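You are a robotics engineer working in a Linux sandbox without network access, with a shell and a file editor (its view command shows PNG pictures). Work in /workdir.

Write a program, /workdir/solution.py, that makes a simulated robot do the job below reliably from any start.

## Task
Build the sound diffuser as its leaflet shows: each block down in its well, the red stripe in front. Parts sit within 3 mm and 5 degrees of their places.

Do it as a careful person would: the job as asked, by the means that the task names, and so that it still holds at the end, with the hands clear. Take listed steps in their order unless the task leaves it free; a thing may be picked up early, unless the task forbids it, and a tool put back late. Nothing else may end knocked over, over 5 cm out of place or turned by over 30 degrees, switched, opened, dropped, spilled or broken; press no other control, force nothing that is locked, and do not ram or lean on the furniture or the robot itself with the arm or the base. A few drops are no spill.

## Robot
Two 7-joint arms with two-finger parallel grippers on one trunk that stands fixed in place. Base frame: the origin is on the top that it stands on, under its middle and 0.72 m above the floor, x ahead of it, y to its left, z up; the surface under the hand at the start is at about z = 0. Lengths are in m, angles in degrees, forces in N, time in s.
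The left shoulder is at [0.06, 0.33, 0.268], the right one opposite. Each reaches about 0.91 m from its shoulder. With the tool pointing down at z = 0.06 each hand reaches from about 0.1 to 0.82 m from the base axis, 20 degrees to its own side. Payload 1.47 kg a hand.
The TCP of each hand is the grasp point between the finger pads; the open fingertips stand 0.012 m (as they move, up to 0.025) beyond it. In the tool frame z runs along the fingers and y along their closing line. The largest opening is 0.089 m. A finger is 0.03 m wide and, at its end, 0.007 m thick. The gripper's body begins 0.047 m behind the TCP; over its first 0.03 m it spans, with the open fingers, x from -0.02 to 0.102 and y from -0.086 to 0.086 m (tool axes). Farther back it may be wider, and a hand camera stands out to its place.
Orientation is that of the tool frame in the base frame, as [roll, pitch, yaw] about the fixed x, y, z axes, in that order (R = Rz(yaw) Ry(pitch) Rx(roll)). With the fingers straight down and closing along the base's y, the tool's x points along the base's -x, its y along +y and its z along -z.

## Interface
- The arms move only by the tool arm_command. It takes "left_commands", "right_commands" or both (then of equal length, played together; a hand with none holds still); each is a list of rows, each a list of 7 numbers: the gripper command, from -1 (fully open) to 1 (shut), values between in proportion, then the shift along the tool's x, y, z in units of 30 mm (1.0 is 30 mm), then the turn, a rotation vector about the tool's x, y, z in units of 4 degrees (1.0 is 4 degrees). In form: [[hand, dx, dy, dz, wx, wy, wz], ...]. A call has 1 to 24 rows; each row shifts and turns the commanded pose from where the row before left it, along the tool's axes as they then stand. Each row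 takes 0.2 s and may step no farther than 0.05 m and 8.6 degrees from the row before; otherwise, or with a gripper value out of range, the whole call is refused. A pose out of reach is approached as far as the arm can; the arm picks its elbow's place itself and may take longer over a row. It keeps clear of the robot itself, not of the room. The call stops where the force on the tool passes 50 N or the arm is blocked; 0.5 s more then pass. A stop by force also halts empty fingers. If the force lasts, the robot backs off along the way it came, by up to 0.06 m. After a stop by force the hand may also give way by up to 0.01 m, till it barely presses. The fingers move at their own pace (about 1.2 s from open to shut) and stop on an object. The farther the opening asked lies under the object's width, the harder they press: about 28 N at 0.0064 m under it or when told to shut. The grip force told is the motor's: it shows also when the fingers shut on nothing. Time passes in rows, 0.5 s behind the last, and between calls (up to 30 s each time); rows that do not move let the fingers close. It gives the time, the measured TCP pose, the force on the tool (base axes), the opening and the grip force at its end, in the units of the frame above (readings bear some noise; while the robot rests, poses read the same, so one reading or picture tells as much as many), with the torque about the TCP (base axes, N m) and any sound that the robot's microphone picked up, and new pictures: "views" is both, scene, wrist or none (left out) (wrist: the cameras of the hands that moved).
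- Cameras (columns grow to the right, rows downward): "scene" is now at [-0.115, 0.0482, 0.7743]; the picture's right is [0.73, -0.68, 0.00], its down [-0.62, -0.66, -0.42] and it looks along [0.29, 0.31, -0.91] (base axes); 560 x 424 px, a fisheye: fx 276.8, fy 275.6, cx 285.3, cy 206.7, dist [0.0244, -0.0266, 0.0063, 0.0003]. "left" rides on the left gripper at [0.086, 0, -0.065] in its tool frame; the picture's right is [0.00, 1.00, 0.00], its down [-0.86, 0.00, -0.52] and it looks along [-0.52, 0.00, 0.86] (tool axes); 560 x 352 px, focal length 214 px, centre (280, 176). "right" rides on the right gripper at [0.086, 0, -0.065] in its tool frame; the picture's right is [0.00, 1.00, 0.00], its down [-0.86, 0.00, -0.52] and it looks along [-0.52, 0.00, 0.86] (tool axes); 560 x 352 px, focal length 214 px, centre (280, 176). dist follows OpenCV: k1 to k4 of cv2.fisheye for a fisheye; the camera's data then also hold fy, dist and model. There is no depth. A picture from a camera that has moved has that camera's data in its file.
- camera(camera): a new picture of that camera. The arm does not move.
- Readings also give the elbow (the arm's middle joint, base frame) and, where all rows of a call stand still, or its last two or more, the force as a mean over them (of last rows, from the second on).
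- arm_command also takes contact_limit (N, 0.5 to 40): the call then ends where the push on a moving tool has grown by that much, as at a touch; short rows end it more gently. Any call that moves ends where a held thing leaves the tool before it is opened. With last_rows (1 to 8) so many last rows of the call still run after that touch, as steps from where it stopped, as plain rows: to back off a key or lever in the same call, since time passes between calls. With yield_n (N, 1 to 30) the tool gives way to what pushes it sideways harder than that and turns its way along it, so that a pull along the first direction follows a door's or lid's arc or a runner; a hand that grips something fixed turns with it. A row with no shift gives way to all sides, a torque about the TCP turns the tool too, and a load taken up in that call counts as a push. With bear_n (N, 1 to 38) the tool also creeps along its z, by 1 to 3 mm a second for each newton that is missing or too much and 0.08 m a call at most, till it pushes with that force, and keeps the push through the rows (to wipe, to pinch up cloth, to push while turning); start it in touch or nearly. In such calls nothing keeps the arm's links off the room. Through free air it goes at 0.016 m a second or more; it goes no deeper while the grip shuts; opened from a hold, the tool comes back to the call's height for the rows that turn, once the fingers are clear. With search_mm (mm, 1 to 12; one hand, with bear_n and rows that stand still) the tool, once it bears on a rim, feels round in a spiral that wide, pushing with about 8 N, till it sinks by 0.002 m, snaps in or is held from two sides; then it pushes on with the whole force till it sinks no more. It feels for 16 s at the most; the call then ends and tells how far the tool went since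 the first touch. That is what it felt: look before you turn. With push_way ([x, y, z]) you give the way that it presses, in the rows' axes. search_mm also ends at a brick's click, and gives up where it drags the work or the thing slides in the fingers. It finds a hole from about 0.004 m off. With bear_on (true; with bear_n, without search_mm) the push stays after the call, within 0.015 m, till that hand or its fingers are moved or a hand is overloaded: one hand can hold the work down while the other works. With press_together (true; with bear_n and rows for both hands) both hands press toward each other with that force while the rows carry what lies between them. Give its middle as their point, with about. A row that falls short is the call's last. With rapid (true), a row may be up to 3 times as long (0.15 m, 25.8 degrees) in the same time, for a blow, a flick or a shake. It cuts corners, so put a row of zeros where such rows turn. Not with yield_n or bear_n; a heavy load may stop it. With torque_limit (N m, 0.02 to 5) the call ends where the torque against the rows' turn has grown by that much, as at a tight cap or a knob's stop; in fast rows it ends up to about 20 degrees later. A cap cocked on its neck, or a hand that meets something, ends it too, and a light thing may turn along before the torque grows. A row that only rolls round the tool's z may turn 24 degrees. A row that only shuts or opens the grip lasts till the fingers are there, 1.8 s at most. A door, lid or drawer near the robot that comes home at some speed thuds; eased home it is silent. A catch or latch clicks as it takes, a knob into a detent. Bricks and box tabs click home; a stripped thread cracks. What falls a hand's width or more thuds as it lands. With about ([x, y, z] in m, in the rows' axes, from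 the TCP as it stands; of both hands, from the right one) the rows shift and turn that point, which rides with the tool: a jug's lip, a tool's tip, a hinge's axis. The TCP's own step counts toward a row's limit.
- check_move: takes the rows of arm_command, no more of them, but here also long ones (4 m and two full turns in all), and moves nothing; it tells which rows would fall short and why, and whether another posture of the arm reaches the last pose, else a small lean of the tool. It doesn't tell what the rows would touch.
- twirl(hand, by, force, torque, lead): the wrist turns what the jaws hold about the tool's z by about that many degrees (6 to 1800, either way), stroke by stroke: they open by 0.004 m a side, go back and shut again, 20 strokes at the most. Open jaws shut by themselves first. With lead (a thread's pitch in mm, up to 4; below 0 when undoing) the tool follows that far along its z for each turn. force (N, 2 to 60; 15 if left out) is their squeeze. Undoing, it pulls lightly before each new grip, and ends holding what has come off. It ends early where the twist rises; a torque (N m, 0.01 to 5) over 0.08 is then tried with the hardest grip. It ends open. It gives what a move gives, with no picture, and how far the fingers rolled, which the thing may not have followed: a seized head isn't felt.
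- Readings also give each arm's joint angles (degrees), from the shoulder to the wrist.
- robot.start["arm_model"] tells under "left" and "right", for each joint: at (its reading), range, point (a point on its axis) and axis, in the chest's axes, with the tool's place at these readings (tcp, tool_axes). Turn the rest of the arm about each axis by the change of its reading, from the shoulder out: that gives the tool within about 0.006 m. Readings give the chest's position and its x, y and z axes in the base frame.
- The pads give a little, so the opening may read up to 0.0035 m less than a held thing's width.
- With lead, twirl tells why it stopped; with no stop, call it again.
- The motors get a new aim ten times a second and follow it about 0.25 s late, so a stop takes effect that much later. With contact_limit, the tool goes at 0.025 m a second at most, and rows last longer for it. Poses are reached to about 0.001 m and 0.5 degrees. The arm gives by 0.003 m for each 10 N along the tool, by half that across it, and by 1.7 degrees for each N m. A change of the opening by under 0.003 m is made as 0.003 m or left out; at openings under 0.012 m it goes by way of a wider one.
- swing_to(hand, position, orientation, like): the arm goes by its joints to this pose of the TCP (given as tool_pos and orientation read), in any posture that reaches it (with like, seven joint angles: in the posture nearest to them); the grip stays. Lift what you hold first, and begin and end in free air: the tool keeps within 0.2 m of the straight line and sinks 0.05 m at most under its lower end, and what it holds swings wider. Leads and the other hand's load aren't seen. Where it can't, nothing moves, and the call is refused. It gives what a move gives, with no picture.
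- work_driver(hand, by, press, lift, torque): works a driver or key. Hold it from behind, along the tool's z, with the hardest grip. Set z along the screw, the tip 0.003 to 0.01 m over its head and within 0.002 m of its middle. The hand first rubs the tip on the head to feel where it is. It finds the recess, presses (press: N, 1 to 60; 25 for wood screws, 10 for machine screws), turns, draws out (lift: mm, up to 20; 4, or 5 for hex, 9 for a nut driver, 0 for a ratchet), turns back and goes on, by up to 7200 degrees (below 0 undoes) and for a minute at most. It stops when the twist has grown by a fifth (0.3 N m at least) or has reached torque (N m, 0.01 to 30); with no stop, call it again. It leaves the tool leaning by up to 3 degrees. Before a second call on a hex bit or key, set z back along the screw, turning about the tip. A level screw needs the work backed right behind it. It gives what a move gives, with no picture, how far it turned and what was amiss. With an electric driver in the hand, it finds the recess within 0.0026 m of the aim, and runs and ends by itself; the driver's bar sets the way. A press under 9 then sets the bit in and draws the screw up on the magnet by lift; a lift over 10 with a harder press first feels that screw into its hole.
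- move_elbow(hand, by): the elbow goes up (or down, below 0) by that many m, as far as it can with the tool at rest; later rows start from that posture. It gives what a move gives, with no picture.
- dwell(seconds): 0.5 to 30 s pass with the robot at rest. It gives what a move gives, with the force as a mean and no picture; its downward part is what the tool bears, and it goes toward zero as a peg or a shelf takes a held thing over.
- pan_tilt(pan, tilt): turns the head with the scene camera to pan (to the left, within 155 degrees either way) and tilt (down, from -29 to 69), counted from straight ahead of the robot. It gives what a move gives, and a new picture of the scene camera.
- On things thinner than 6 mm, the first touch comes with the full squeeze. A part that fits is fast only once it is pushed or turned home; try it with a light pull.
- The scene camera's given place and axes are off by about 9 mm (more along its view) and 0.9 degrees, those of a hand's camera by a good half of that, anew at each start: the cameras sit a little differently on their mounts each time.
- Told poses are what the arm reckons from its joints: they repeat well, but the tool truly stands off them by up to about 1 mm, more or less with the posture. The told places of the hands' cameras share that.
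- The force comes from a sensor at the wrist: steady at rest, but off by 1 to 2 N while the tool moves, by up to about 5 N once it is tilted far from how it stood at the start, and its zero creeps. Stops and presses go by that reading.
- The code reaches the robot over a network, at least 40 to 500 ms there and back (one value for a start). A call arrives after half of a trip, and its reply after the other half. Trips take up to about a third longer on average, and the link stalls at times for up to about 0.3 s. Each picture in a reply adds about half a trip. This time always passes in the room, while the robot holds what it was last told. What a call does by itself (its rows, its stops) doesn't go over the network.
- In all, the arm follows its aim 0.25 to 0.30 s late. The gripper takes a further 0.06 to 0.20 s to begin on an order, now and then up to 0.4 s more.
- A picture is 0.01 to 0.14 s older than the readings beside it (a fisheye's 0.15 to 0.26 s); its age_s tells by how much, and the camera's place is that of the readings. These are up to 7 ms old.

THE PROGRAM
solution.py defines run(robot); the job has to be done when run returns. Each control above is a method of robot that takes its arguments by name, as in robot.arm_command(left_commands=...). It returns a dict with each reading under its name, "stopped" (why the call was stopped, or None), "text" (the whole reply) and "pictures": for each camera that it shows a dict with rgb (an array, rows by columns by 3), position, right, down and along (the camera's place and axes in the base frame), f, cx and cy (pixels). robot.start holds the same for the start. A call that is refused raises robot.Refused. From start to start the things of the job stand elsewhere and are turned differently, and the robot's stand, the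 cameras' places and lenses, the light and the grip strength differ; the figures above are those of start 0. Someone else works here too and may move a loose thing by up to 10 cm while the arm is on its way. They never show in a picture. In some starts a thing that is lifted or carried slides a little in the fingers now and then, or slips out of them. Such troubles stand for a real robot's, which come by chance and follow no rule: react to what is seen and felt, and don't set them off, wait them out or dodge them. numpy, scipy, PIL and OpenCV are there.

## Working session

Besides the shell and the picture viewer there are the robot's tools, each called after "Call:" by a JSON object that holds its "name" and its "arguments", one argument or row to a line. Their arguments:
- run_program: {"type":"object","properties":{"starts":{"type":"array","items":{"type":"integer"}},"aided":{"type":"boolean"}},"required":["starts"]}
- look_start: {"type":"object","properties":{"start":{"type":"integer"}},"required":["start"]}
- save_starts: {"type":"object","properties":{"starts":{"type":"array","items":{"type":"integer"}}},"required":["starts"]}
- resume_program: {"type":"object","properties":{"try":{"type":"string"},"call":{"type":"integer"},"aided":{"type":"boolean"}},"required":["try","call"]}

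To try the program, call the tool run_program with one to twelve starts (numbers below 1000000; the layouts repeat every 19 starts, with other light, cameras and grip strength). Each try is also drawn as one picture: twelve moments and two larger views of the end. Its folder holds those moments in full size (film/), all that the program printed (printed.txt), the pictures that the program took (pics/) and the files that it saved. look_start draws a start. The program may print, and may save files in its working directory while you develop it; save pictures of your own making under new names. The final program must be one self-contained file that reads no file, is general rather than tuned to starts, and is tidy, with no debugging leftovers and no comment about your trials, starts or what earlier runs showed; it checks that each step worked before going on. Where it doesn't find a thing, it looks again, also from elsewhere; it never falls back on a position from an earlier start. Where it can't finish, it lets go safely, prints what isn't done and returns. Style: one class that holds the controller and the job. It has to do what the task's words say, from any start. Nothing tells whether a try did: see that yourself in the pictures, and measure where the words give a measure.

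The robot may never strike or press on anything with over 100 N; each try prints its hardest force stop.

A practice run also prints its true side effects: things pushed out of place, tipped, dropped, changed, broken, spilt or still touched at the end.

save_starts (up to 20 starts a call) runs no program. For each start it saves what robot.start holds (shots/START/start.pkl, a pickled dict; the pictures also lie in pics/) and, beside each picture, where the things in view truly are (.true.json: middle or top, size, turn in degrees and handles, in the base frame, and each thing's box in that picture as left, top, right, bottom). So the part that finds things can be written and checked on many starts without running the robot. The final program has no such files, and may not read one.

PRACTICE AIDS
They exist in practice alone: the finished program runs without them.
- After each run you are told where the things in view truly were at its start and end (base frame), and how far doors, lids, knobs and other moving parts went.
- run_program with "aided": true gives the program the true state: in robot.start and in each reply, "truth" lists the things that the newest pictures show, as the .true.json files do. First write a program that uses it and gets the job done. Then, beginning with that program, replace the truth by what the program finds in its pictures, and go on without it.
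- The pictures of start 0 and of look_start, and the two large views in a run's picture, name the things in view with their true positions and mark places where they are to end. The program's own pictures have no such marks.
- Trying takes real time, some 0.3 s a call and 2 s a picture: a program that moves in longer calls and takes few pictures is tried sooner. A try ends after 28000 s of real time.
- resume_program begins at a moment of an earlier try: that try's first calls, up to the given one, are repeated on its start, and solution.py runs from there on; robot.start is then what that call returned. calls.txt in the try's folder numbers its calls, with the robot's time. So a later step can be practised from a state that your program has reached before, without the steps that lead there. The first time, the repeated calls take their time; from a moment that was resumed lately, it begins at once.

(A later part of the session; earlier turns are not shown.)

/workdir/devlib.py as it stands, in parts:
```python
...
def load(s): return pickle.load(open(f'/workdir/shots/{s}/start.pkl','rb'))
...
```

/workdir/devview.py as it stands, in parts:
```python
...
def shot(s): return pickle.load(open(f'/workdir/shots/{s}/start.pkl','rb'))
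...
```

```bash
cd /workdir && cat src/p5_arm.py src/p6_plan.py
```

```text
    # ------------------------------------------------------------------ the arm and what it may hit

    def shoulder(self, hand=None):
        return np.add(self.arms[hand or self.hand]["point"][1], self.chest)

    def to_polar(self, pose):
        """A tool pose about the shoulder: radius, azimuth, height, the camera's heading and two leans."""
        offset = pose[:2, 3] - self.shoulder()[:2]
        azimuth = np.arctan2(offset[1], offset[0])
        local = make_pose(rotvec=-azimuth * UP) @ pose
        lean = unit(np.cross(local[:3, 2], UP)) * lean_of(pose)
        return np.array([norm(offset), azimuth, pose[2, 3], yaw_of(make_pose(rotvec=-lean) @ local), *lean[:2]])

    def from_polar(self, polar):
        radius, azimuth, height, heading, *lean = polar
        return (make_pose([*self.shoulder()[:2], 0], azimuth * UP) @ make_pose([radius, 0, height], [*lean, 0])
                @ make_pose(rotvec=heading * UP) @ DOWNWARD)

    def arm_chain(self, angles):
        """The tool's poses and the joints' points and axes for rows of joint angles."""
        arm = self.arms[self.hand]
        frames, points, axes = np.tile(make_pose(self.chest), (len(angles), 1, 1)), [], []
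        for point, axis, turns in zip(arm["point"], unit(np.array(arm["axis"])), (angles - np.radians(arm["at"])).T):
            points.append(frames[:, :3] @ [*point, 1])
            axes.append(frames[:, :3, :3] @ axis)
            frames[:, :3, :3] = frames[:, :3, :3] @ Rotation.from_rotvec(np.outer(turns, axis)).as_matrix()
            frames[:, :3, 3] = points[-1] - frames[:, :3, :3] @ point
        tool = make_pose(arm["tcp"], Rotation.from_matrix(np.transpose(arm["tool_axes"])).as_rotvec())
        return frames @ tool, np.stack(points, axis=1), np.stack(axes, axis=1)

    def postures(self, poses):
        """Joint angles with the elbow on top for these tool poses, and which of them truly get there."""
        arm, poses = self.arms[self.hand], np.array(poses)
        low, high = np.radians(np.transpose(arm["range"]) + [[3], [-3]])
        angles = np.tile(np.radians([0, 0, 0, 100, 0, 80, 0]), (len(poses), 1))
        angles[:, [0, 6]] = np.array([self.to_polar(pose)[[1, 3]] for pose in poses]) * [1, -1] * arm["axis"][0][2]
        for _ in range(20):
            tools, points, axes = self.arm_chain(angles)
            turns = Rotation.from_matrix(poses[:, :3, :3] @ tools[:, :3, :3].swapaxes(1, 2)).as_rotvec()
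            errors = np.hstack([poses[:, :3, 3] - tools[:, :3, 3], 0.3 * turns])
            if np.abs(errors).max() < 2e-4:
                break
            slopes = np.dstack([np.cross(axes, tools[:, None, :3, 3] - points), 0.3 * axes])
            slopes[:, 2] = 0
            steps = np.linalg.solve(slopes @ slopes.swapaxes(1, 2) + 2e-4 * np.eye(7), slopes @ errors[..., None])
            angles = np.clip(angles + np.clip(steps[..., 0], -0.4, 0.4), low, high)
        stretch = norm(points[:, 5] - points[:, 1], axis=1)
        return angles, (norm(errors, axis=1) < 0.002) & (stretch < MAX_STRETCH)

    def arm_can(self, poses):
        """Whether the arm reaches all these tool poses, its links clear of the leaflet, and can stay at the last."""
        angles, reached = self.postures(poses)
        if not reached.all() or abs(angles[-1, 6]) > MAX_ROLL:
            return False
        _, points, axes = self.arm_chain(angles)
        shoulder, upper_arm = points[:, 1], axes[:, 2] * np.sign(self.arms[self.hand]["axis"][0][2])
        links = [(shoulder - 0.06 * axes[:, 1], 0.16 * upper_arm, 0.066), (shoulder + 0.1 * upper_arm, 0.2 * upper_arm, 0.057),
                 (points[:, 3], points[:, 5] - points[:, 3], 0.07)]
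        return self.leaflet is None or all(
            point_gaps(np.vstack([start + share * length for share in np.linspace(0, 1, 11)]), self.leaflet_boxes()).min()
            > radius for start, length, radius in links)

    def fixtures(self):
        """The boxes that the hand has to keep off, apart from the blocks."""
        boxes = [TABLE_TOP] + self.leaflet_boxes(0.006)
        for turn in (0, np.pi / 4):
            boxes.append(make_box(make_pose([*self.shoulder()[:2], 0.16], turn * UP), [0.056, 0.056, 0.16]))
        return boxes + ([] if self.board is None else [self.board_box()])

    @staticmethod
    def clearance(tools, parts, obstacles):
        """The least gap to the obstacles of these parts (boxes in the tool frame) at these tool poses."""
        tools = np.array(tools)
        poses, halves = stack(parts)
        poses, halves = (tools[:, None] @ poses).reshape(-1, 4, 4), np.tile(halves, (len(tools), 1))
        near = point_gaps(poses[:, :3, 3], obstacles) < norm(halves, axis=1)[:, None] + AMPLE_GAP
        if not near.any():
            return AMPLE_GAP
        rows = near.any(axis=1)
        return min(AMPLE_GAP, box_gaps(poses[rows], halves[rows], list(itertools.compress(obstacles, near.any(axis=0)))).min())

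    def hand_parts(self):
        return hand_shape(self.reading[self.hand + "_opening"]) + ([] if self.held is None else [self.held])

    def skyline(self):
        """The height above which a hand meets no block, wherever they stand, and no leaflet not yet found."""
        unseen = on_sheet([0, SHEET_HEIGHT])[2] if self.leaflet is None else HEIGHTS[TEAL]
        return max([unseen] + [height_span(block)[1] for block in self.blocks])

    def rise(self, tool, parts, margin):
        """How far the tool has to go up till all these parts are above the skyline."""
        lowest = min(height_span(make_box(tool @ part.pose, part.half))[0] for part in parts)
        return max(0.0, self.skyline() + margin - lowest)

    def route(self, goal):
        """Tool poses up from here, round the shoulder and down to goal, as low as is safe; None if none is."""
        def lifted(pose):
            return shifted(pose, UP * self.rise(pose, parts, 0.015))

        here, parts = self.tool_pose(), self.hand_parts()
        ends = np.array([self.to_polar(lifted(pose)) for pose in (here, goal)])
        detours = [[]]
        for height, radius in itertools.product((0.0, 0.25, SURVEY_HEIGHT + 0.05), (np.inf, 0.55)):
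            detours.append([[np.clip(end[0], 0.3, radius), end[1], max(end[2], height), *end[3:]] for end in ends])
        for detour in detours:
            corners, poses = np.array([ends[0], *detour, ends[1]]), []
            for first, second in zip(corners, corners[1:]):
                change = np.abs(second - first)
                length = norm([change[0], change[1] * max(first[0], second[0]), change[2]])
                count = int(np.ceil(max(length / 0.042, (change[1] + change[3] + norm(change[4:])) / 0.14)))
                poses += [lifted(self.from_polar(polar)) for polar in np.linspace(first, second, count + 1)[1:]]
            checked = poses[1:] + [goal]
            if self.clearance(checked, parts, self.fixtures()) > LEAST_GAP and self.arm_can(checked):
                rising = [lifted(here)] * 2 if difference(here, lifted(here))[0] > 0.004 else []
                return rising + poses + [goal]
        return None

    # ------------------------------------------------------------------ moving

    def rows_through(self, poses, longest=0.045):
        """Rows that take the tool from where it stands through these poses."""
        rows, last = [], self.tool_pose()
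        for pose in poses:
            distance, angle = difference(last, pose)
            count = max(1, int(np.ceil(max(distance / longest, angle / 0.145))))
            shift, turn = pose[:3, 3] - last[:3, 3], rotvec_of(inv(last) @ pose)
            for index in range(count):
                axes = (last @ make_pose(rotvec=turn * index / count))[:3, :3]
                rows.append([self.grip, *(shift @ axes / count / 0.03), *(np.degrees(turn) / count / 4)])
            last = pose
        return rows

    def still_rows(self, count):
        return [[self.grip, 0, 0, 0, 0, 0, 0]] * count

    def send(self, rows, picture=False, **options):
        """Play rows, in as many calls as they need; returns why they were stopped, if they were."""
        for first in range(0, len(rows), 24):
            commands = {self.hand + "_commands": np.array(rows[first:first + 24], float).tolist()}
            views = "wrist" if picture and first + 24 >= len(rows) else "none"
            self.reading = self.robot.arm_command(**commands, views=views, **options)
            if self.reading["stopped"]:
                break
        return self.reading["stopped"]

    def move(self, poses, picture=False, **options):
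        """Go through these poses; returns the view at the end if a picture is asked for."""
        stopped = self.send(self.rows_through(poses) + self.still_rows(2 if picture else 0), picture, **options)
        if stopped or (poses and difference(self.tool_pose(), poses[-1])[0] > 0.01):
            raise Trouble(f"the arm did not get there ({stopped})")
        return self.new_view() if picture else None

    def travel(self, goal, picture=False):
        poses = self.route(goal)
        if poses is None:
            raise Trouble("no free way to the next pose")
        return self.move(poses, picture)

    def set_opening(self, opening):
        self.grip = 1 - 2 * opening / FULL_OPENING
        self.send(self.still_rows(1))

    def settle_posture(self):
        """Bring the elbow back on top if it has swung out; the hand has to be high up."""
        angles = np.radians(self.reading[self.hand + "_joint angles"])
        polar = self.to_polar(self.tool_pose())
        if abs(polar[3]) > 2.4:
            polar[3] = -2.4 * np.sign(angles[6] * self.arms[self.hand]["axis"][0][2])
        goal = self.from_polar(polar)
        (upright,), (reached,) = self.postures([goal])
        if reached and np.abs(angles - upright)[:5].max() > 0.15:
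            orientation = Rotation.from_matrix(goal[:3, :3]).as_euler("xyz", degrees=True)
            with contextlib.suppress(self.robot.Refused):
                self.reading = self.robot.swing_to(hand=self.hand, position=goal[:3, 3].tolist(),
                                                   orientation=orientation.tolist(), like=np.degrees(upright).tolist())

    # ------------------------------------------------------------------ choosing grasps and places

    def loose_blocks(self):
        return [block for block in self.blocks if block.well is None]

    def open_wells(self, colour):
        filled = {block.well for block in self.blocks}
        return [well for well in WELLS if self.plan[well] == colour and well not in filled]

    def seat(self, well):
        """The pose of the block that belongs in this well."""
        return self.board @ make_pose([*well_middle(well), FLOOR + HEIGHTS[self.plan[well]] / 2])

    def way_out(self, tool, held):
        """Tool poses straight up from tool, square to the closing line, till the block is above the skyline."""
        way = unit(UP - tool[2, 1] * tool[:3, 1])
        length = self.rise(tool, hand_shape(WIDTH) + ([held] if held else []), 0.02) / way[2]
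        return [shifted(tool, along * way) for along in np.linspace(0, length, int(length / 0.025) + 2)]

    def free_gap(self, tool, held, opening, others):
        """The hand's least gap on its way to and from a block that it holds at tool; below 0 it is barred."""
        way, obstacles = self.way_out(tool, held), others + self.fixtures()
        gap = self.clearance(way[:1], hand_shape(WIDTH), obstacles)
        if gap > LEAST_GAP:
            block = make_box(tool @ held.pose, held.half)
            gap = min(gap, self.clearance(way, hand_shape(opening), obstacles + [block]))
        if gap > LEAST_GAP and self.clearance(way[1:], [held], others + self.leaflet_boxes()) < -0.003:
            return -1.0
        return gap

    def grasps(self, block):
        """The free ways to take a block by one of its ends, best first."""
        others, options = [other for other in self.blocks if other is not block], []
        for flip, quarter in itertools.product((0, np.pi), range(4)):
            turn = make_pose(rotvec=[flip, 0, 0]) @ make_pose(rotvec=quarter * np.pi / 2 * UP)
            for tilt, depth in itertools.product(np.radians(TILTS), GRIP_DEPTHS[block.colour]):
                hold = (make_pose([0, 0, block.half[2] - depth], [0, tilt, 0]) @ DOWNWARD
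                        @ make_pose([0, 0, -fingertip_reach(WIDTH)]))
                tool = block.pose @ turn @ hold
                if lean_of(tool) > MAX_LEAN or abs(tool[2, 1]) > 0.6 or abs(self.to_polar(tool)[3]) > MAX_ROLL:
                    continue
                held = make_block(block.colour, inv(hold))
                gap, opening = max((self.free_gap(tool, held, opening, others), opening) for opening in OPENINGS)
                missed = sum(difference(tool, bad)[0] < 0.02 and difference(tool, bad)[1] < 0.3 for bad in self.misses)
                cost = 1.5 * max(lean_of(tool), abs(tilt)) - 15 * depth - 50 * gap + missed + self.roll_cost(tool)
                if gap > LEAST_GAP:
                    options.append(Record(block=block, hold=turn @ hold, held=held, opening=opening, cost=cost))
        return sorted(options, key=lambda grasp: grasp.cost)

    def roll_cost(self, tool):
        return 0.1 * max(0.0, abs(self.to_polar(tool)[3]) - 1.8)

    def reachable(self, tool, held):
        way = self.way_out(tool, held)
        return self.arm_can([way[-1], way[len(way) // 2], tool])

    def place_in_well(self, held, others, wells=None):
        """The best way to bring the held block into one of its wells: the well and the tool's pose; or None."""
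        options = []
        for well, quarter in itertools.product(wells or self.open_wells(held.colour), range(4)):
            tool = self.seat(well) @ make_pose(rotvec=quarter * np.pi / 2 * UP) @ inv(held.pose)
            if lean_of(tool) < INSERTION_LEAN:
                gap = self.free_gap(tool, held, OPENINGS[-1], others)
                turn = abs(self.to_polar(tool)[3] - self.to_polar(self.tool_pose())[3])
                cost = 0.1 * turn - 50 * gap + self.roll_cost(tool) + self.jams.count(well)
                options += [(cost, well, tool)] if gap > LEAST_GAP else []
        options.sort(key=lambda option: option[0])
        return next(((well, tool) for _, well, tool in options if self.reachable(tool, held)), None)

    def place_on_table(self, held, others, lying=False, away_from=()):
        """The tool's pose for setting the held block down where it is easy to take again; or None."""
        obstacles = others + self.fixtures()[1:]
        room = np.minimum(point_gaps(self.spots + 0.02 * UP, obstacles).min(axis=1), 0.085)
        cost = norm(self.spots - self.board[:3, 3], axis=1) - 10 * room
        for point in away_from:
            room *= norm(self.spots[:, :2] - point[:2], axis=1) > 0.13
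        tips = [make_pose(rotvec=[0, tip, 0]) for tip in ((-np.pi / 2, np.pi / 2) if lying else (0,))]
        tip = min(tips, key=lambda tip: lean_of(tip @ inv(held.pose)))
        if lean_of(tip @ inv(held.pose)) > MAX_LEAN:
            return None
        from_above = make_block(held.colour, make_pose([0, 0, held.half[2] + 0.01]) @ DOWNWARD)
        for index in [index for index in np.argsort(cost) if room[index] > 0.045][:25]:
            middle = self.spots[index] + UP * (WIDTH / 2 if lying else held.half[2])
            poses = [make_pose(middle, yaw * UP) @ tip for yaw in np.radians(np.arange(0, 360, 30))]
            for pose in sorted(poses, key=lambda pose: abs(abs(self.to_polar(pose @ inv(held.pose))[3]) - 1.2)):
                ways = [(pose @ inv(hold.pose), hold) for hold in ([held] if lying else [held, from_above])]
                if (all(self.free_gap(tool, hold, OPENINGS[0], others) > 0.006 for tool, hold in ways)
                        and all(self.reachable(tool, hold) for tool, hold in ways)):
                    return ways[0][0]
        return None

    def first_grasp(self, blocks, place):
        """The best grasp of one of these blocks that the arm reaches and for which place(held, others) holds."""
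        for block in blocks:
            others, tried = [other for other in self.blocks if other is not block], []
            for grasp in self.grasps(block):
                if any(np.allclose(grasp.held.pose, pose) for pose in tried):
                    continue
                if self.reachable(block.pose @ grasp.hold, grasp.held):
                    if place(grasp.held, others) is not None:
                        return grasp
                    tried.append(grasp.held.pose)
        return None

    def choose_grasp(self, colour):
        """The next grasp toward seating this colour, and the places to keep away from if it only makes room."""
        def distance(block, points):
            return min(norm(block.pose[:2, 3] - point[:2]) for point in points)

        loose = sorted(self.loose_blocks(), key=lambda block: distance(block, [self.shoulder()]))
        own = [block for block in loose if block.colour == colour]
        if not own:
            return None, []
        places = [block.pose[:3, 3] for block in own] + [self.seat(well)[:3, 3] for well in self.open_wells(colour)]
        movable = [block for block in loose if block.moves < 3]
        cramped = [block for block in own if distance(block, [self.shoulder()]) < 0.2]      # easier while wells are empty
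        awkward = [block for block in movable if block.colour == colour or not is_on_table(block)]
        near = sorted((block for block in movable if block.colour != colour and distance(block, places) < 0.14),
                      key=lambda block: distance(block, places[:len(own)]))
        for blocks, goal, away_from in ((cramped, "well", []), (cramped, "standing", []), (own, "well", []),
                                        (awkward, "standing", []), (near, "standing", places),
                                        (awkward, "lying", []), (near, "lying", places)):
            on_table = functools.partial(self.place_on_table, lying=goal == "lying", away_from=away_from)
            grasp = self.first_grasp(blocks, self.place_in_well if goal == "well" else on_table)
            if grasp:
                return grasp, away_from
        return None, []
```

```bash
cd /workdir && cat src/p7_job.py; cat tail_rec.py tail_dev.py
```

```text
    # ------------------------------------------------------------------ looking round

    def vantage(self, point, heading, height=SURVEY_HEIGHT):
        """A pose over a point, or as near to that as is easy to reach."""
        radius, azimuth, *_ = self.to_polar(make_pose([*point[:2], 0]) @ DOWNWARD)
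        return self.from_polar([np.clip(radius, 0.26, 0.6), azimuth, height, np.radians(heading), 0, 0])

    def park(self):
        """Take the hand up and to its own side, out of the other one's way."""
        heading = np.clip(self.to_polar(self.tool_pose())[3], -2.4, 2.4)
        self.travel(self.from_polar([0.33, np.sign(self.shoulder()[1]) * 0.6, SURVEY_HEIGHT + 0.05, heading, 0, 0]))

    def look_for_board(self):
        """Sightings of the board: from where the hands stand, then from further places."""
        yield max((self.spot_board([self.new_view(hand)]) for hand in HANDS), key=lambda sighting: sighting[0])
        for self.hand in HANDS:
            self.park()
        for self.hand in HANDS:
            for azimuth, heading in itertools.product((0.0, -0.7, 0.7), (-1.6, 1.6)):
                pose = self.from_polar([0.42, azimuth, SURVEY_HEIGHT + 0.04, heading, 0, 0])
                yield self.spot_board([self.travel(pose, picture=True)])
            self.park()

    def find_board(self):
        """Find the board, choose the arm that is nearer to it and park the other one."""
        self.board = next((pose for score, pose in self.look_for_board() if score > BOARD_SCORE), None)
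        if self.board is None:
            raise Trouble("the board is nowhere to be seen")
        working, self.hand = sorted(HANDS, key=lambda hand: norm(self.shoulder(hand) - self.board[:3, 3]))
        self.park()
        self.hand = working
        here = self.tool_pose()
        self.move([shifted(here, UP * max(0.0, SURVEY_HEIGHT - here[2, 3]))])
        self.settle_posture()

    def look_round(self):
        """Views all round from above the board, and from above the places on both sides of it."""
        middle = self.board[:3, 3]
        sideways = unit(np.cross(UP, middle - self.shoulder()))
        side = 1 if self.to_polar(self.tool_pose())[3] > 0 else -1
        stations = [(middle, 135), (middle + side * 0.25 * sideways, 70), (middle, 45),
                    (middle, -45), (middle - side * 0.25 * sideways, -70), (middle, -135)]
        return [self.travel(self.vantage(point, side * heading), picture=True) for point, heading in stations]

    def look_until(self, views, found, count):
        """Add views from ever other places round the board till found() holds; returns whether it does."""
        for _ in range(count):
            if found():
                return True
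            self.stations += 1
            bearing, spread, heading = (self.stations * np.array([0.382, 0.755, 0.570])) % 1
            point = apply(self.board @ make_pose(rotvec=2 * np.pi * bearing * UP), [0.1 + 0.22 * spread, 0, 0])
            with contextlib.suppress(Trouble):
                views.append(self.travel(self.vantage(point, 300 * heading - 150), picture=True))
        return found()

    def move_board(self, pose):
        self.board = pose
        for block in self.blocks:
            if block.well is not None:
                block.pose = self.seat(block.well)

    def locate_board(self, views):
        """Find the board in views from all round; the first time that also tells where the camera sits."""
        for guess in (lambda: self.board, lambda: self.spot_board(views)[1]):
            self.move_board(self.fit_board(guess(), views, (12, 8, 5, 3, 2)))
            if self.plan is None:
                self.mount = np.eye(4)
                self.calibrate(views)
            if self.board_shows(self.board, views):
                return True
        return False

    def study_leaflet(self, views):
        """Read the plan; then, knowing where the leaflet stands, calibrate from close above the board too."""
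        if not self.look_until(views, lambda: self.spot_leaflet(views), 24):
            raise Trouble("the leaflet's plan cannot be read")
        side = np.sign(self.to_polar(self.tool_pose())[3])
        for heading in (90 * side, -90 * side):
            with contextlib.suppress(Trouble):
                views.append(self.travel(self.vantage(self.board[:3, 3], heading, 0.16), picture=True))
        self.calibrate(views)
        self.leaflet = self.fit(self.leaflet, lambda pose, reach: [self.plan_edges(view, pose, reach) for view in views],
                                ON_TABLE, (3, 2))
        for view in views:
            self.class_pixels(view)

    def mark_spots(self):
        """Places for setting blocks down: within easy reach, and among the job's things, so surely on the table."""
        corners = apply(self.board, np.column_stack([SQUARE * BOARD_HALF, np.zeros(4)]))
        outline = cv2.convexHull(np.float32([*corners, *(block.pose[:3, 3] for block in self.blocks)])[:, :2].copy())
        grid = np.mgrid[-0.5:0.5:0.02, -0.5:0.5:0.02, 0:1].reshape(3, -1).T + self.board[:3, 3]
        self.spots = np.array([spot for spot in grid if cv2.pointPolygonTest(outline, tuple(spot[:2]), True) > -0.01
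                               and 0.24 < norm((spot - self.shoulder())[:2]) < 0.63])

    def survey(self):
        """Look at the whole job anew: the board, the blocks in it and the loose ones."""
        self.settle_posture()
        views = self.look_round()
        if not self.look_until(views, lambda: self.locate_board(views), 6):
            raise Trouble("the board is not plain to see")
        if self.plan is None:
            self.study_leaflet(views)
        for block in sorted(self.blocks, key=lambda block: block.well is not None):
            if not self.confirm(block, views):
                self.forget(block)

        def all_found():
            self.spot_blocks(views)
            return all(self.count(colour) == 4 for colour in NAMES)

        self.look_until(views, all_found, 8)
        for block in self.loose_blocks():
            self.note_well(block)
        if self.spots is None:
            self.mark_spots()

    def confirm(self, block, views):
        """Check a known block against views and correct its pose; one that is hidden is taken to be there."""
        if block.well is not None:
            pose, share, count = self.fit_block(block, block.pose, views, UP_AND_DOWN, (4, 3, 2))
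            self.note(f"seated {NAMES[block.colour]} {block.well} dz {1000*(pose[2,3]-block.pose[2,3]):.1f} share {share:.2f} n {count}")
            if share > 0.5 and count > 30 and pose[2, 3] > block.pose[2, 3] + SEATED_WITHIN:
                block.pose, block.well = pose, None
            return self.colour_share(block, views) > 0.4
        pose, share, count = self.fit_block(block, block.pose, views, ON_TABLE if is_on_table(block) else ANY_WAY,
                                            (6, 4, 3, 2))
        block.pose = pose if share > 0.6 and count > 12 else block.pose
        return share > 0.6 or (count <= 12 and self.colour_share(block, views) > 0.4)

    def note_well(self, block):
        """Count a loose block as seated if it stands down in a well of its colour."""
        for well in self.open_wells(block.colour):
            off = inv(self.seat(well)) @ block.pose
            if norm(off[:2, 3]) < 0.003 and off[2, 3] < SEATED_WITHIN and abs(off[2, 2]) > np.cos(np.radians(4)):
                block.well, block.pose = well, self.seat(well)

    def check_scene(self, view):
        """Make sure that no block in this view has left its place."""
        for block in self.blocks:
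            if self.colour_share(block, [view]) < 0.3:
                raise Trouble(f"a {NAMES[block.colour]} block is not where it was")

    # ------------------------------------------------------------------ taking and placing a block

    def feel_down(self, poses):
        """Go slowly through these poses; returns whether something was touched on the way."""
        return bool(self.send(self.rows_through(poses, 0.02), contact_limit=TOUCH))

    def holds_block(self):
        return abs(self.reading[self.hand + "_opening"] - WIDTH) < 0.004

    def take(self, grasp):
        block = grasp.block
        self.grip = 1 - 2 * grasp.opening / FULL_OPENING
        planned = block.pose @ grasp.hold
        self.misses.append(planned)
        view = self.travel(self.way_out(planned, None)[-1], picture=True)
        self.misses.pop()
        self.check_scene(view)
        if not self.confirm(block, [view]):
            raise Trouble(f"the {NAMES[block.colour]} block is not where it was")
        tool = block.pose @ grasp.hold
        self.note(f"take {NAMES[block.colour]} at {block.pose[:3,3].round(4)} moved {1000*difference(planned, tool)[0]:.1f} lean {np.degrees(lean_of(tool)):.0f} heading {np.degrees(self.to_polar(tool)[3]):.0f} open {grasp.opening} cost {grasp.cost:.2f}")
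        if difference(planned, tool)[0] > 0.004 or difference(planned, tool)[1] > 0.12:
            return
        way = self.way_out(tool, None)
        self.misses.append(tool)
        if self.feel_down([way[-1], tool]):
            raise Trouble("the hand touched something on its way down")
        self.set_opening(0.0)
        if not self.holds_block():
            self.set_opening(grasp.opening)
            raise Trouble("the fingers did not close on the block")
        self.misses.pop()
        self.forget(block)
        self.held, block.pose = block, inv(self.tool_pose()) @ tool @ grasp.held.pose
        self.move(self.way_out(self.tool_pose(), self.held)[-1:])

    def check_held(self, view):
        """Measure how the block sits in the fingers; it may have slid."""
        if not self.holds_block():
            raise Trouble("the block has left the fingers")
        held, fits = self.held, []
        expected = view.tool @ held.pose
        for slide, tip in itertools.product((0.0, 0.008), (0.0, 0.15, -0.15)):
            guess = expected @ make_pose([0, 0, -slide], [0, tip, 0])
            fits.append(self.fit_block(held, guess, [view], IN_HAND, (12, 8, 5, 3, 2), view.tool[:3, :3]))
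            if fits[-1][1] > 0.8:
                break
        pose, share, count = max(fits, key=lambda fit: fit[1])
        step = inv(expected) @ pose
        self.note(f"held {(step[:3,3]*1000).round(1)} {np.degrees(rotvec_of(step)).round(1)} share {share:.2f} n {count}")
        if share > 0.5:
            held.pose = inv(view.tool) @ pose

    def insert(self, well, tool):
        """Carry the held block over its well, look, and push it down."""
        view = self.travel(self.way_out(tool, self.held)[-1], picture=True)
        self.check_held(view)
        pose = self.fit_board(self.board, [view], (4, 3, 2))
        shows = self.board_shows(pose, [view])
        self.note(f"board {((pose - self.board)[:2,3]*1000).round(1)} {np.round(self.debug, 2)}")
        if not shows:
            raise Trouble("the board is not where it was")
        self.move_board(pose)
        self.check_scene(view)
        place = self.place_in_well(self.held, self.blocks, [well])
        if place is None or difference(place[1], tool)[1] > 0.3:
            return
        tool = place[1]
        self.feel_down([self.way_out(tool, self.held)[-1], shifted(tool, UP * (RIM - FLOOR + 0.003))])
        stopped = self.send(self.still_rows(4), picture=True, bear_n=PUSH, search_mm=4,
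                            push_way=(-UP @ tool[:3, :3]).tolist())
        high = (self.tool_pose() @ self.held.pose)[2, 3] - self.seat(well)[2, 3]
        self.note(f"insert {well} high {1000*high:.1f} off {((self.tool_pose()-tool)[:2,3]*1000).round(1)} F {self.reading[self.hand+'_contact_force']} {stopped}")
        if high > SEATED_WITHIN or not self.holds_block():
            self.jams.append(well)
            self.move(self.way_out(self.tool_pose(), self.held)[-1:])
            return
        block = self.let_go(OPENINGS[-1])
        block.well, block.pose = well, self.seat(well)

    def let_go(self, opening):
        block, self.held = self.held, None
        block.pose = self.tool_pose() @ block.pose
        self.blocks.append(block)
        self.set_opening(opening)
        return block

    def set_down(self, tool):
        """Stand or lay the held block on the table."""
        pose = tool @ self.held.pose
        view = self.travel(self.way_out(tool, self.held)[-1], picture=True)
        self.check_held(view)
        self.check_scene(view)
        tool = pose @ inv(self.held.pose)
        if self.free_gap(tool, self.held, OPENINGS[0], self.blocks) < LEAST_GAP:
            return
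        self.feel_down([self.way_out(tool, self.held)[-1], shifted(tool, -0.001 * UP)])
        self.note(f"set down at {pose[:3,3].round(3)} high {1000*(self.tool_pose()[2, 3] - tool[2, 3]):.1f} lean {np.degrees(lean_of(tool)):.0f}")
        if self.tool_pose()[2, 3] > tool[2, 3] + 0.004:
            raise Trouble("the block touched something on its way down")
        block = self.let_go(OPENINGS[0])
        block.pose, block.moves = pose, block.moves + 1

    # ------------------------------------------------------------------ the job

    def colour_due(self):
        """The lowest colour that has an empty well and has not been given up."""
        return next((colour for colour in NAMES if self.open_wells(colour) and colour not in self.given_up), None)

    def step(self):
        """Take a block, or put the held one into its well or else on the table."""
        colour = self.colour_due()
        if self.held is None:
            grasp, self.keep_away = self.choose_grasp(colour)
            if grasp is None:
                self.dead_ends.append(colour)
                if self.dead_ends.count(colour) >= 3:
                    self.given_up.append(colour)
                raise Trouble(f"no {NAMES[colour]} block can be taken")
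            return self.take(grasp)
        place = self.place_in_well(self.held, self.blocks) if self.held.colour == colour else None
        if place is not None:
            return self.insert(*place)
        return self.put_aside()

    def put_aside(self):
        for lying, away_from in itertools.product((False, True), (self.keep_away, [])):
            tool = self.place_on_table(self.held, self.blocks, lying, away_from)
            if tool is not None:
                return self.set_down(tool)
        raise Trouble("there is no room to set the block down")

    def back_off(self):
        """After a trouble: note whether the block is still held, and go straight up."""
        if self.held is not None and not self.holds_block():
            self.held = None
        here = self.tool_pose()
        with contextlib.suppress(Trouble):
            self.move([shifted(here, UP * self.rise(here, self.hand_parts(), 0.02))])

    def work(self):
        """Seat the blocks, looking round at the start, after each trouble and at the end."""
        known, troubles = False, 0
        for _ in range(MAX_STEPS):
            try:
                if not known or (self.held is None and self.colour_due() is None):
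                    self.survey()
                    known = True
                    if self.held is None and self.colour_due() is None:
                        return
                self.step()
            except Trouble as trouble:
                print(f"Looking again: {trouble}.")
                known, troubles = False, troubles + 1
                self.back_off()
                if troubles > MAX_TROUBLES:
                    return

    def build(self):
        try:
            self.find_board()
            self.work()
            if self.held is not None:
                self.put_aside()
            self.back_off()
        except (Trouble, self.robot.Refused) as trouble:
            print(f"Stopped: {trouble}.")
        missing = {NAMES[colour]: len(self.open_wells(colour)) if self.plan else 4 for colour in NAMES}
        if any(missing.values()):
            print("Not done: " + ", ".join(f"{count} {name}" for name, count in missing.items() if count)
                  + " blocks are not in their wells.")
        else:
            print("Done: all 16 blocks are down in their wells.")

    def note(self, text):
        self.notes.append(f"[{self.reading['time_s']:.0f}] {text}")


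class _Recorder:
    def __init__(s, robot):
        s._r = robot; s.start = robot.start; s.Refused = robot.Refused; s.log = [('start', {}, robot.start)]
    def __getattr__(s, name):
        def call(**kw):
            r = getattr(s._r, name)(**kw); s.log.append((name, kw, r)); return r
        return call
    def save(s):
        import pickle
        pickle.dump(s.log, open('log.pkl', 'wb'))


def run(robot):
    import time
    rec = _Recorder(robot); b = DiffuserBuilder(rec); t = time.process_time()
    try:
        b.build()
    finally:
        rec.save(); open('notes.txt', 'w').write('\n'.join(b.notes) + '\n')
        import pickle
        pickle.dump({k: v for k, v in vars(b).items() if k not in ('robot', 'reading')}, open('state.pkl', 'wb'))
        print('cpu %.0f' % (time.process_time() - t))
```

```bash
cd /workdir && cat devview.py t4.py t10.py t12.py calls.py; ls runs; ls runs/013*
```

```text
import sys, pickle, json, glob, importlib, types, numpy as np, cv2
np.set_printoptions(precision=4,suppress=True,linewidth=160)
def build():
    src=''.join(open(f).read() for f in sorted(glob.glob('/workdir/src/p[0-9]*.py')))
    open('/workdir/main.py','w').write(src)
    sys.path.insert(0,'/workdir'); import main; return main
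S=build()
PAL=np.array([[40,0,40],[150,150,150],[60,60,60],[0,0,255],[255,255,255],[0,200,255],[30,70,130],[160,160,0]],np.uint8)
def mk(start): return S.DiffuserBuilder(types.SimpleNamespace(start=start))
def view_of(b,r,hand):
    b.reading=r; return b.new_view(hand)
def bgr(v): return np.ascontiguousarray(v.rgb[:,:,::-1].astype(np.uint8))
def draw_box(b,v,im,box,col=(0,255,0),k=1):
    import itertools
    C=np.array(list(itertools.product([-1,1],repeat=3))); uv=(b.project(v,S.apply(box.pose,C*box.half))+0.5)*k-0.5
    for i in range(8):
        for j in range(i):
            if np.abs(C[i]-C[j]).sum()==2 and np.abs(uv[[i,j]]).max()<5000: cv2.line(im,tuple((uv[i]*16).astype(int)),tuple((uv[j]*16).astype(int)),col,1,cv2.LINE_AA,4)
def grid(ims,cols):
    h=max(i.shape[0] for i in ims); w=max(i.shape[1] for i in ims); M=np.zeros(((len(ims)+cols-1)//cols*h,cols*w,3),np.uint8)
    for k,i in enumerate(ims): M[k//cols*h:k//cols*h+i.shape[0],k%cols*w:k%cols*w+i.shape[1]]=i
    return M
def shot(s): return pickle.load(open(f'/workdir/shots/{s}/start.pkl','rb'))
def logof(run): return pickle.load(open(glob.glob(f'/workdir/runs/{run}*/log.pkl')[0],'rb'))
def from_log(run):
    L=logof(run); b=mk(L[0][2]); R=[r for n,k,r in L[1:] if isinstance(r,dict) and r.get('pictures')]
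    b.hand=list(R[0]['pictures'])[0]
    return b,R,L
def true_things(R):
    T={}
    for r in R:
        for t in r.get('truth',[]): T[(t['name'],tuple(np.round(t['centre'],2)))]=t
    return list(T.values())
def true_board(T):
    tb=[t for t in T if t['name']=='diffuser board'][-1]; y=np.radians(tb['yaw'])
    return S.make_pose([*(np.array(tb['centre'][:2])+0.012*np.array([np.sin(y),-np.cos(y)])),0],[0,0,y])
def draw_matches(b,v,im,ms,k,tol=1.5):
    for m in ms:
        for p,e,f in zip(b.project(v,m.points),m.error,m.found):
            cv2.circle(im,tuple(((p+0.5)*k).astype(int)),1,(0,255,0) if f and abs(e)<tol else ((0,255,255) if f else (0,0,255)),-1)
def block_errors(b,T):
    out=[]
    for k in b.blocks:
        C=[t for t in T if t['name'].startswith(S.NAMES[k.colour]+' diffuser')]
        t=min(C,key=lambda t:np.linalg.norm(k.pose[:3,3]-t['centre'])); d=(k.pose[:3,3]-t['centre'])*1000
        a=(np.degrees(S.yaw_of(k.pose))-t['yaw']+45)%90-45
        out.append((S.NAMES[k.colour][0],d,a,np.degrees(np.arccos(min(1,abs(k.pose[2,2])))),getattr(k,'share',0)))
    return out
def plot_top(b,k=900,extra=()):
    c=b.board[:2,3]; im=np.full((int(.7*k),int(.9*k),3),120,np.uint8)
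    f=lambda P:np.stack([(c[1]-P[...,1]+.45)*k,(c[0]-P[...,0]+.35)*k],-1).astype(np.int32)
    import itertools
    C=np.array(list(itertools.product([-1,1],repeat=3)))
    if b.spots is not None:
        for p in f(b.spots): cv2.circle(im,tuple(p),1,(0,255,0),-1)
    for x in b.fixtures()[1:]+b.blocks: cv2.fillConvexPoly(im,cv2.convexHull(f(S.apply(x.pose,C*x.half))),PAL[getattr(x,'colour',2)].tolist())
    for x in extra: cv2.polylines(im,[cv2.convexHull(f(S.apply(x.pose,C*x.half)))],True,(255,0,255))
    return im
from devview import *
import time
RUNS=['011_start0','011_start6','012_start14','012_start5','012_start9','012_start12','012_start16']
def prep(run,quiet=False):
    b,R,L=from_log(run); T=true_things(R); tb=true_board(T)
    b.board=b.spot_board([view_of(b,r,b.hand) for r in R[:6]])[1]; V=[view_of(b,r,b.hand) for r in R]
    for W in (V[:6],V):
        b.calibrate(W)
        if not quiet: print(run,'board',((b.board-tb)[:2,3]*1000).round(1),'mount',(b.mount[:3,3]*1000).round(1),np.degrees(S.rotvec_of(b.mount)).round(2),[round(float(b.agreement(x)[0]),2) for x in zip(*[b.board_edges(v,b.board,3) for v in W])])
    return b,R,V,T
if __name__=='__main__':
    ims=[]
    for run in RUNS:
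        b,R,V,T=prep(run)
        if run in ('012_start9','012_start12','011_start6'): ims+=[cv2.resize(bgr(V[i]),None,fx=0.7,fy=0.7,interpolation=cv2.INTER_AREA) for i in (0,2,3,5)]
    cv2.imwrite('tmp/a.png',grid(ims,4))
from t4 import *
import sys
for run in RUNS:
    b,R,V,T=prep(run,True); ok=b.spot_leaflet(V)
    if not ok: continue
    V=[view_of(b,r,b.hand) for r in R]; b.spot_blocks(V); b.mark_spots(); out=[]; t=time.time()
    while b.colour_due():
        c=b.colour_due(); t0=time.time(); g,away=b.choose_grasp(c)
        if g is None: out.append('STUCK'); break
        tool=g.block.pose@g.hold; b.forget(g.block); k=g.held
        pl=b.place_in_well(k,b.blocks) if k.colour==c else None
        tag='%s%.0f/%.0f/%.0f'%(S.NAMES[k.colour][0],np.degrees(S.lean_of(tool)),g.opening*1000,1000*(k.half[2]-(np.linalg.inv(k.pose)@[0,0,S.fingertip_reach(.04),1])[2]))
        if pl: k.well=pl[0]; k.pose=b.seat(pl[0])
        else: tl=b.place_on_table(k,b.blocks,False,away); k.pose=tl@k.pose; tag+='>'+str(k.pose[:2,3].round(2))
        b.blocks.append(k); out.append(tag+('(%.0fs)'%(time.time()-t0) if time.time()-t0>1.5 else ''))
        if len(out)>30: break
    print(run,len(b.spots),'%.0fs'%(time.time()-t),' '.join(out))
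from devview import *
L=logof('013'); st=pickle.load(open(glob.glob('runs/013*/state.pkl')[0],'rb')); b=mk(L[0][2]); vars(b).update(st)
print(b.leaflet[:3,3],np.degrees(S.yaw_of(b.leaflet)), S.apply(b.leaflet,S.on_sheet([[-.21,.297],[.21,.297]])))
def gaps(q):
    _,P,A=b.arm_chain(np.radians([q])); sh=P[:,1]; up=-A[:,2]
    o=[S.point_gaps(sh+a*up-0.06*A[:,1],b.leaflet_boxes())[0,0] for a in np.linspace(0,.16,9)]
    c=[S.point_gaps(sh+a*up,b.leaflet_boxes())[0,0] for a in np.linspace(.1,.3,11)]
    return 'offset %.3f at %d centre %.3f at %d'%(min(o),np.argmin(o),min(c),np.argmin(c))
print(L[40][2]['left_joint angles'],gaps(L[40][2]['left_joint angles']))
for az,j2 in [(45,54),(35,56),(25,58.5),(12,59),(0,70),(-12,77)]: print(az,j2,gaps([-az,j2,0,65,0,50,0]))
b.reading=L[41][2]
for g in b.grasps([k for k in b.loose_blocks() if k.colour==S.WHITE][0])[:40]:
    T=g.block.pose@g.hold
    if b.reachable(T,g.held): q=np.degrees(b.postures([T])[0][0]); print(q.round(1),gaps(q))
import sys
from devview import *
L=logof(sys.argv[1]); t0,t1=float(sys.argv[2]),float(sys.argv[3])
for i,(n,k,r) in enumerate(L):
    if not isinstance(r,dict) or not (t0<=r.get('time_s',-1)<=t1): continue
    h=k.get('hand') or ('left' if 'left_commands' in k else 'right')
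    rows=k.get(h+'_commands',[]); o=''.join(' %s=%s'%(a[:4],v) for a,v in k.items() if a in('contact_limit','bear_n'))
    print(i,r['time_s'],n[:5],len(rows),o,'P' if r.get('pictures') else '',r[h+'_tool_pos'],[round(x) for x in r[h+'_orientation']],'F',r[h+'_contact_force'],'o',r[h+'_opening'],'j',[round(x) for x in r[h+'_joint angles']],(r['stopped'] or '')[:int(sys.argv[4]) if len(sys.argv)>4 else 70])
002_start1
003_start10
004_start0
005_start0
006_start0
007_start0
008_start0
009_start0
010_start6
011_start0
011_start14
011_start6
012_start12
012_start14
012_start16
012_start5
012_start9
013_start0
calls.txt
film
film.png
log.pkl
notes.txt
pics
printed.txt
solution.py
state.pkl
```

View /workdir/runs/013_start0/film.png

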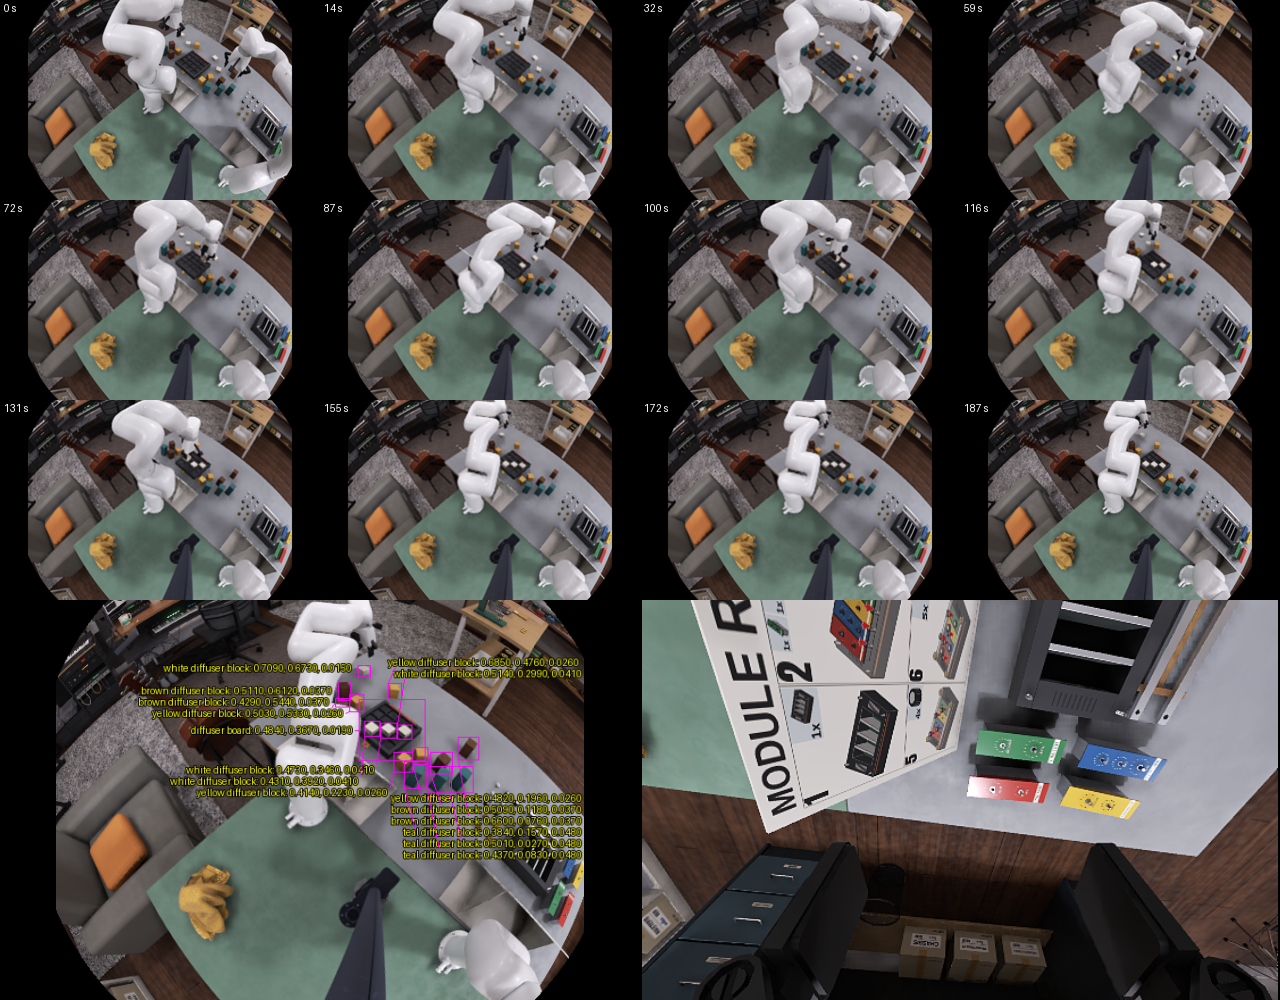

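```bash
cd /workdir && cat runs/013_start0/notes.txt | head -30; python3 - <<'E'
from devview import *
st=shot(0); print(json.dumps(st['arm_model']['left']))
for s in range(19):
    T={}
    for f in glob.glob(f'shots/{s}/**/*.true.json',recursive=True):
        d=json.load(open(f)); d=d if isinstance(d,list) else d.get('things',d)
        for t in d: T[(t['name'],tuple(np.round(t['centre'],2)))]=t
    T=list(T.values())
    b=[t for t in T if t['name']=='diffuser board']
    sh=np.array([.06,.33 if s not in (6,7,12,16) else -.33])
    bl=[t for t in T if 'diffuser' in t['name'] and 'board' not in t['name'] and 'leaflet' not in t['name']]
    rs=sorted([(round(float(np.linalg.norm(np.array(t['centre'][:2])-sh)),3),round(float(np.degrees(np.arctan2(*(np.array(t['centre'][:2])-sh)[::-1])))),t['name'][0]) for t in bl],reverse=True)
    print(s,len(bl),rs[:4])
E
```

```text
[60] take white at [0.61  0.195 0.015] moved 0.7 lean 0 heading 32 open 0.064 cost -0.82
[72] held [ 0.3 -0.3 -0.6] [0.  2.6 0. ] share 0.75 n 48
[72] board [-0.1  0.1] [  1.  53.   1. 120.]
[80] insert (0, 1) high -0.8 off [-0.4  0.1] F [-0.8, 0.0, 1.5] stopped in row 4 (left hand): it sank and bears again, or is held from two sides; the commanded pose is now the measured one
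[87] take white at [0.6937 0.2849 0.015 ] moved 0.6 lean 0 heading 83 open 0.064 cost -0.82
[100] held [-0.5  0.2 -0.8] [ 0.  0. -0.] share 0.81 n 48
[100] board [-0.1 -0.1] [  1.    65.     0.99 127.  ]
[108] insert (1, 2) high -1.0 off [-0.2 -0.1] F [-0.3, -0.3, 0.9] stopped in row 4 (left hand): it sank and bears again, or is held from two sides; the commanded pose is now the measured one
[118] take white at [0.6563 0.5506 0.015 ] moved 0.2 lean 0 heading -73 open 0.064 cost -0.82
[131] held [-0.5  0.9 -5.9] [-0.   0.5  0. ] share 0.98 n 48
[131] board [0.4 0. ] [  1.  65.   1. 116.]
[139] insert (2, 3) high -0.9 off [-0.4 -0.5] F [-0.5, 0.2, 1.3] stopped in row 4 (left hand): it sank and bears again, or is held from two sides; the commanded pose is now the measured one
[147] take white at [0.7093 0.6728 0.015 ] moved 0.7 lean 14 heading -33 open 0.064 cost -0.40
{"at": [-40.59, -20.11, 11.03, 124.93, 3.89, 74.85, 148.76], "range": [[-175.0, 175.0], [-116.0, 118.0], [-175.0, 175.0], [-3.0, 181.0], [-175.0, 175.0], [-95.0, 178.0], [-175.0, 175.0]], "point": [[0.06, 0.33, 0.0], [0.06, 0.33, 0.0], [-0.0165, 0.2644, 0.2752], [0.0268, 0.2883, 0.2929], [0.3294, 0.4657, 0.2782], [0.3294, 0.4657, 0.2782], [0.3945, 0.5052, 0.1812]], "axis": [[0.0, 0.0, -1.0], [-0.6507, 0.7594, 0.0], [0.2611, 0.2238, -0.939], [-0.5022, 0.8622, 0.0658], [-0.8254, -0.5007, 0.2609], [-0.5186, 0.855, 0.0003], [-0.0003, -0.0006, 1.0]], "slides": [false, false, false, false, false, false, false], "tcp": [0.3945, 0.5053, 0.0314], "tool_axes": [[-1.0, 0.0, -0.0003], [0.0, 1.0, 0.0006], [0.0003, 0.0006, -1.0]]}
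0 15 [(0.734, 28, 'w'), (0.652, -23, 'b'), (0.642, 13, 'y'), (0.635, -4, 'w')]
1 15 [(0.707, 25, 'w'), (0.641, -25, 'b'), (0.636, 0, 'w'), (0.622, 12, 'y')]
2 15 [(0.657, -25, 'b'), (0.647, 34, 'w'), (0.626, 18, 'y'), (0.588, 29, 'w')]
3 15 [(0.679, 22, 'w'), (0.636, -23, 'b'), (0.607, 8, 'y'), (0.596, -7, 'w')]
4 15 [(0.64, 25, 'w'), (0.635, -27, 'b'), (0.63, 8, 'y'), (0.619, -4, 'w')]
5 15 [(0.723, 29, 'w'), (0.632, 15, 'y'), (0.612, -16, 'b'), (0.568, 25, 'w')]
6 15 [(0.501, -41, 't'), (0.476, -49, 'b'), (0.448, -35, 'b'), (0.426, -61, 'w')]
7 15 [(0.475, -39, 't'), (0.453, 22, 't'), (0.419, -47, 'b'), (0.414, -29, 'b')]
8 15 [(0.653, 33, 'w'), (0.646, 10, 'y'), (0.634, 26, 'w'), (0.617, -29, 'b')]
9 15 [(0.664, 35, 'w'), (0.663, 26, 'w'), (0.628, -22, 'b'), (0.604, 21, 'y')]
10 15 [(0.706, 27, 'w'), (0.634, 24, 'w'), (0.611, 0, 'w'), (0.611, -24, 'b')]
11 15 [(0.696, 34, 'w'), (0.696, 20, 'w'), (0.652, 7, 'y'), (0.645, -19, 'b')]
12 15 [(0.512, -46, 't'), (0.477, -37, 'b'), (0.466, 18, 't'), (0.449, -51, 'b')]
13 15 [(0.651, -15, 'b'), (0.636, 20, 'w'), (0.62, -4, 'w'), (0.609, 8, 'y')]
14 15 [(0.65, 33, 'w'), (0.625, -15, 'b'), (0.624, 11, 'y'), (0.591, 0, 'w')]
15 15 [(0.66, 35, 'w'), (0.641, 21, 'w'), (0.634, -15, 'b'), (0.631, -4, 'w')]
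16 15 [(0.56, -53, 'w'), (0.533, -41, 't'), (0.481, -49, 'b'), (0.48, -34, 'b')]
17 15 [(0.688, 21, 'w'), (0.686, 35, 'w'), (0.648, -7, 'w'), (0.621, -20, 'b')]
18 15 [(0.68, 36, 'w'), (0.642, -19, 'b'), (0.639, -13, 'w'), (0.628, 12, 'y')]
```

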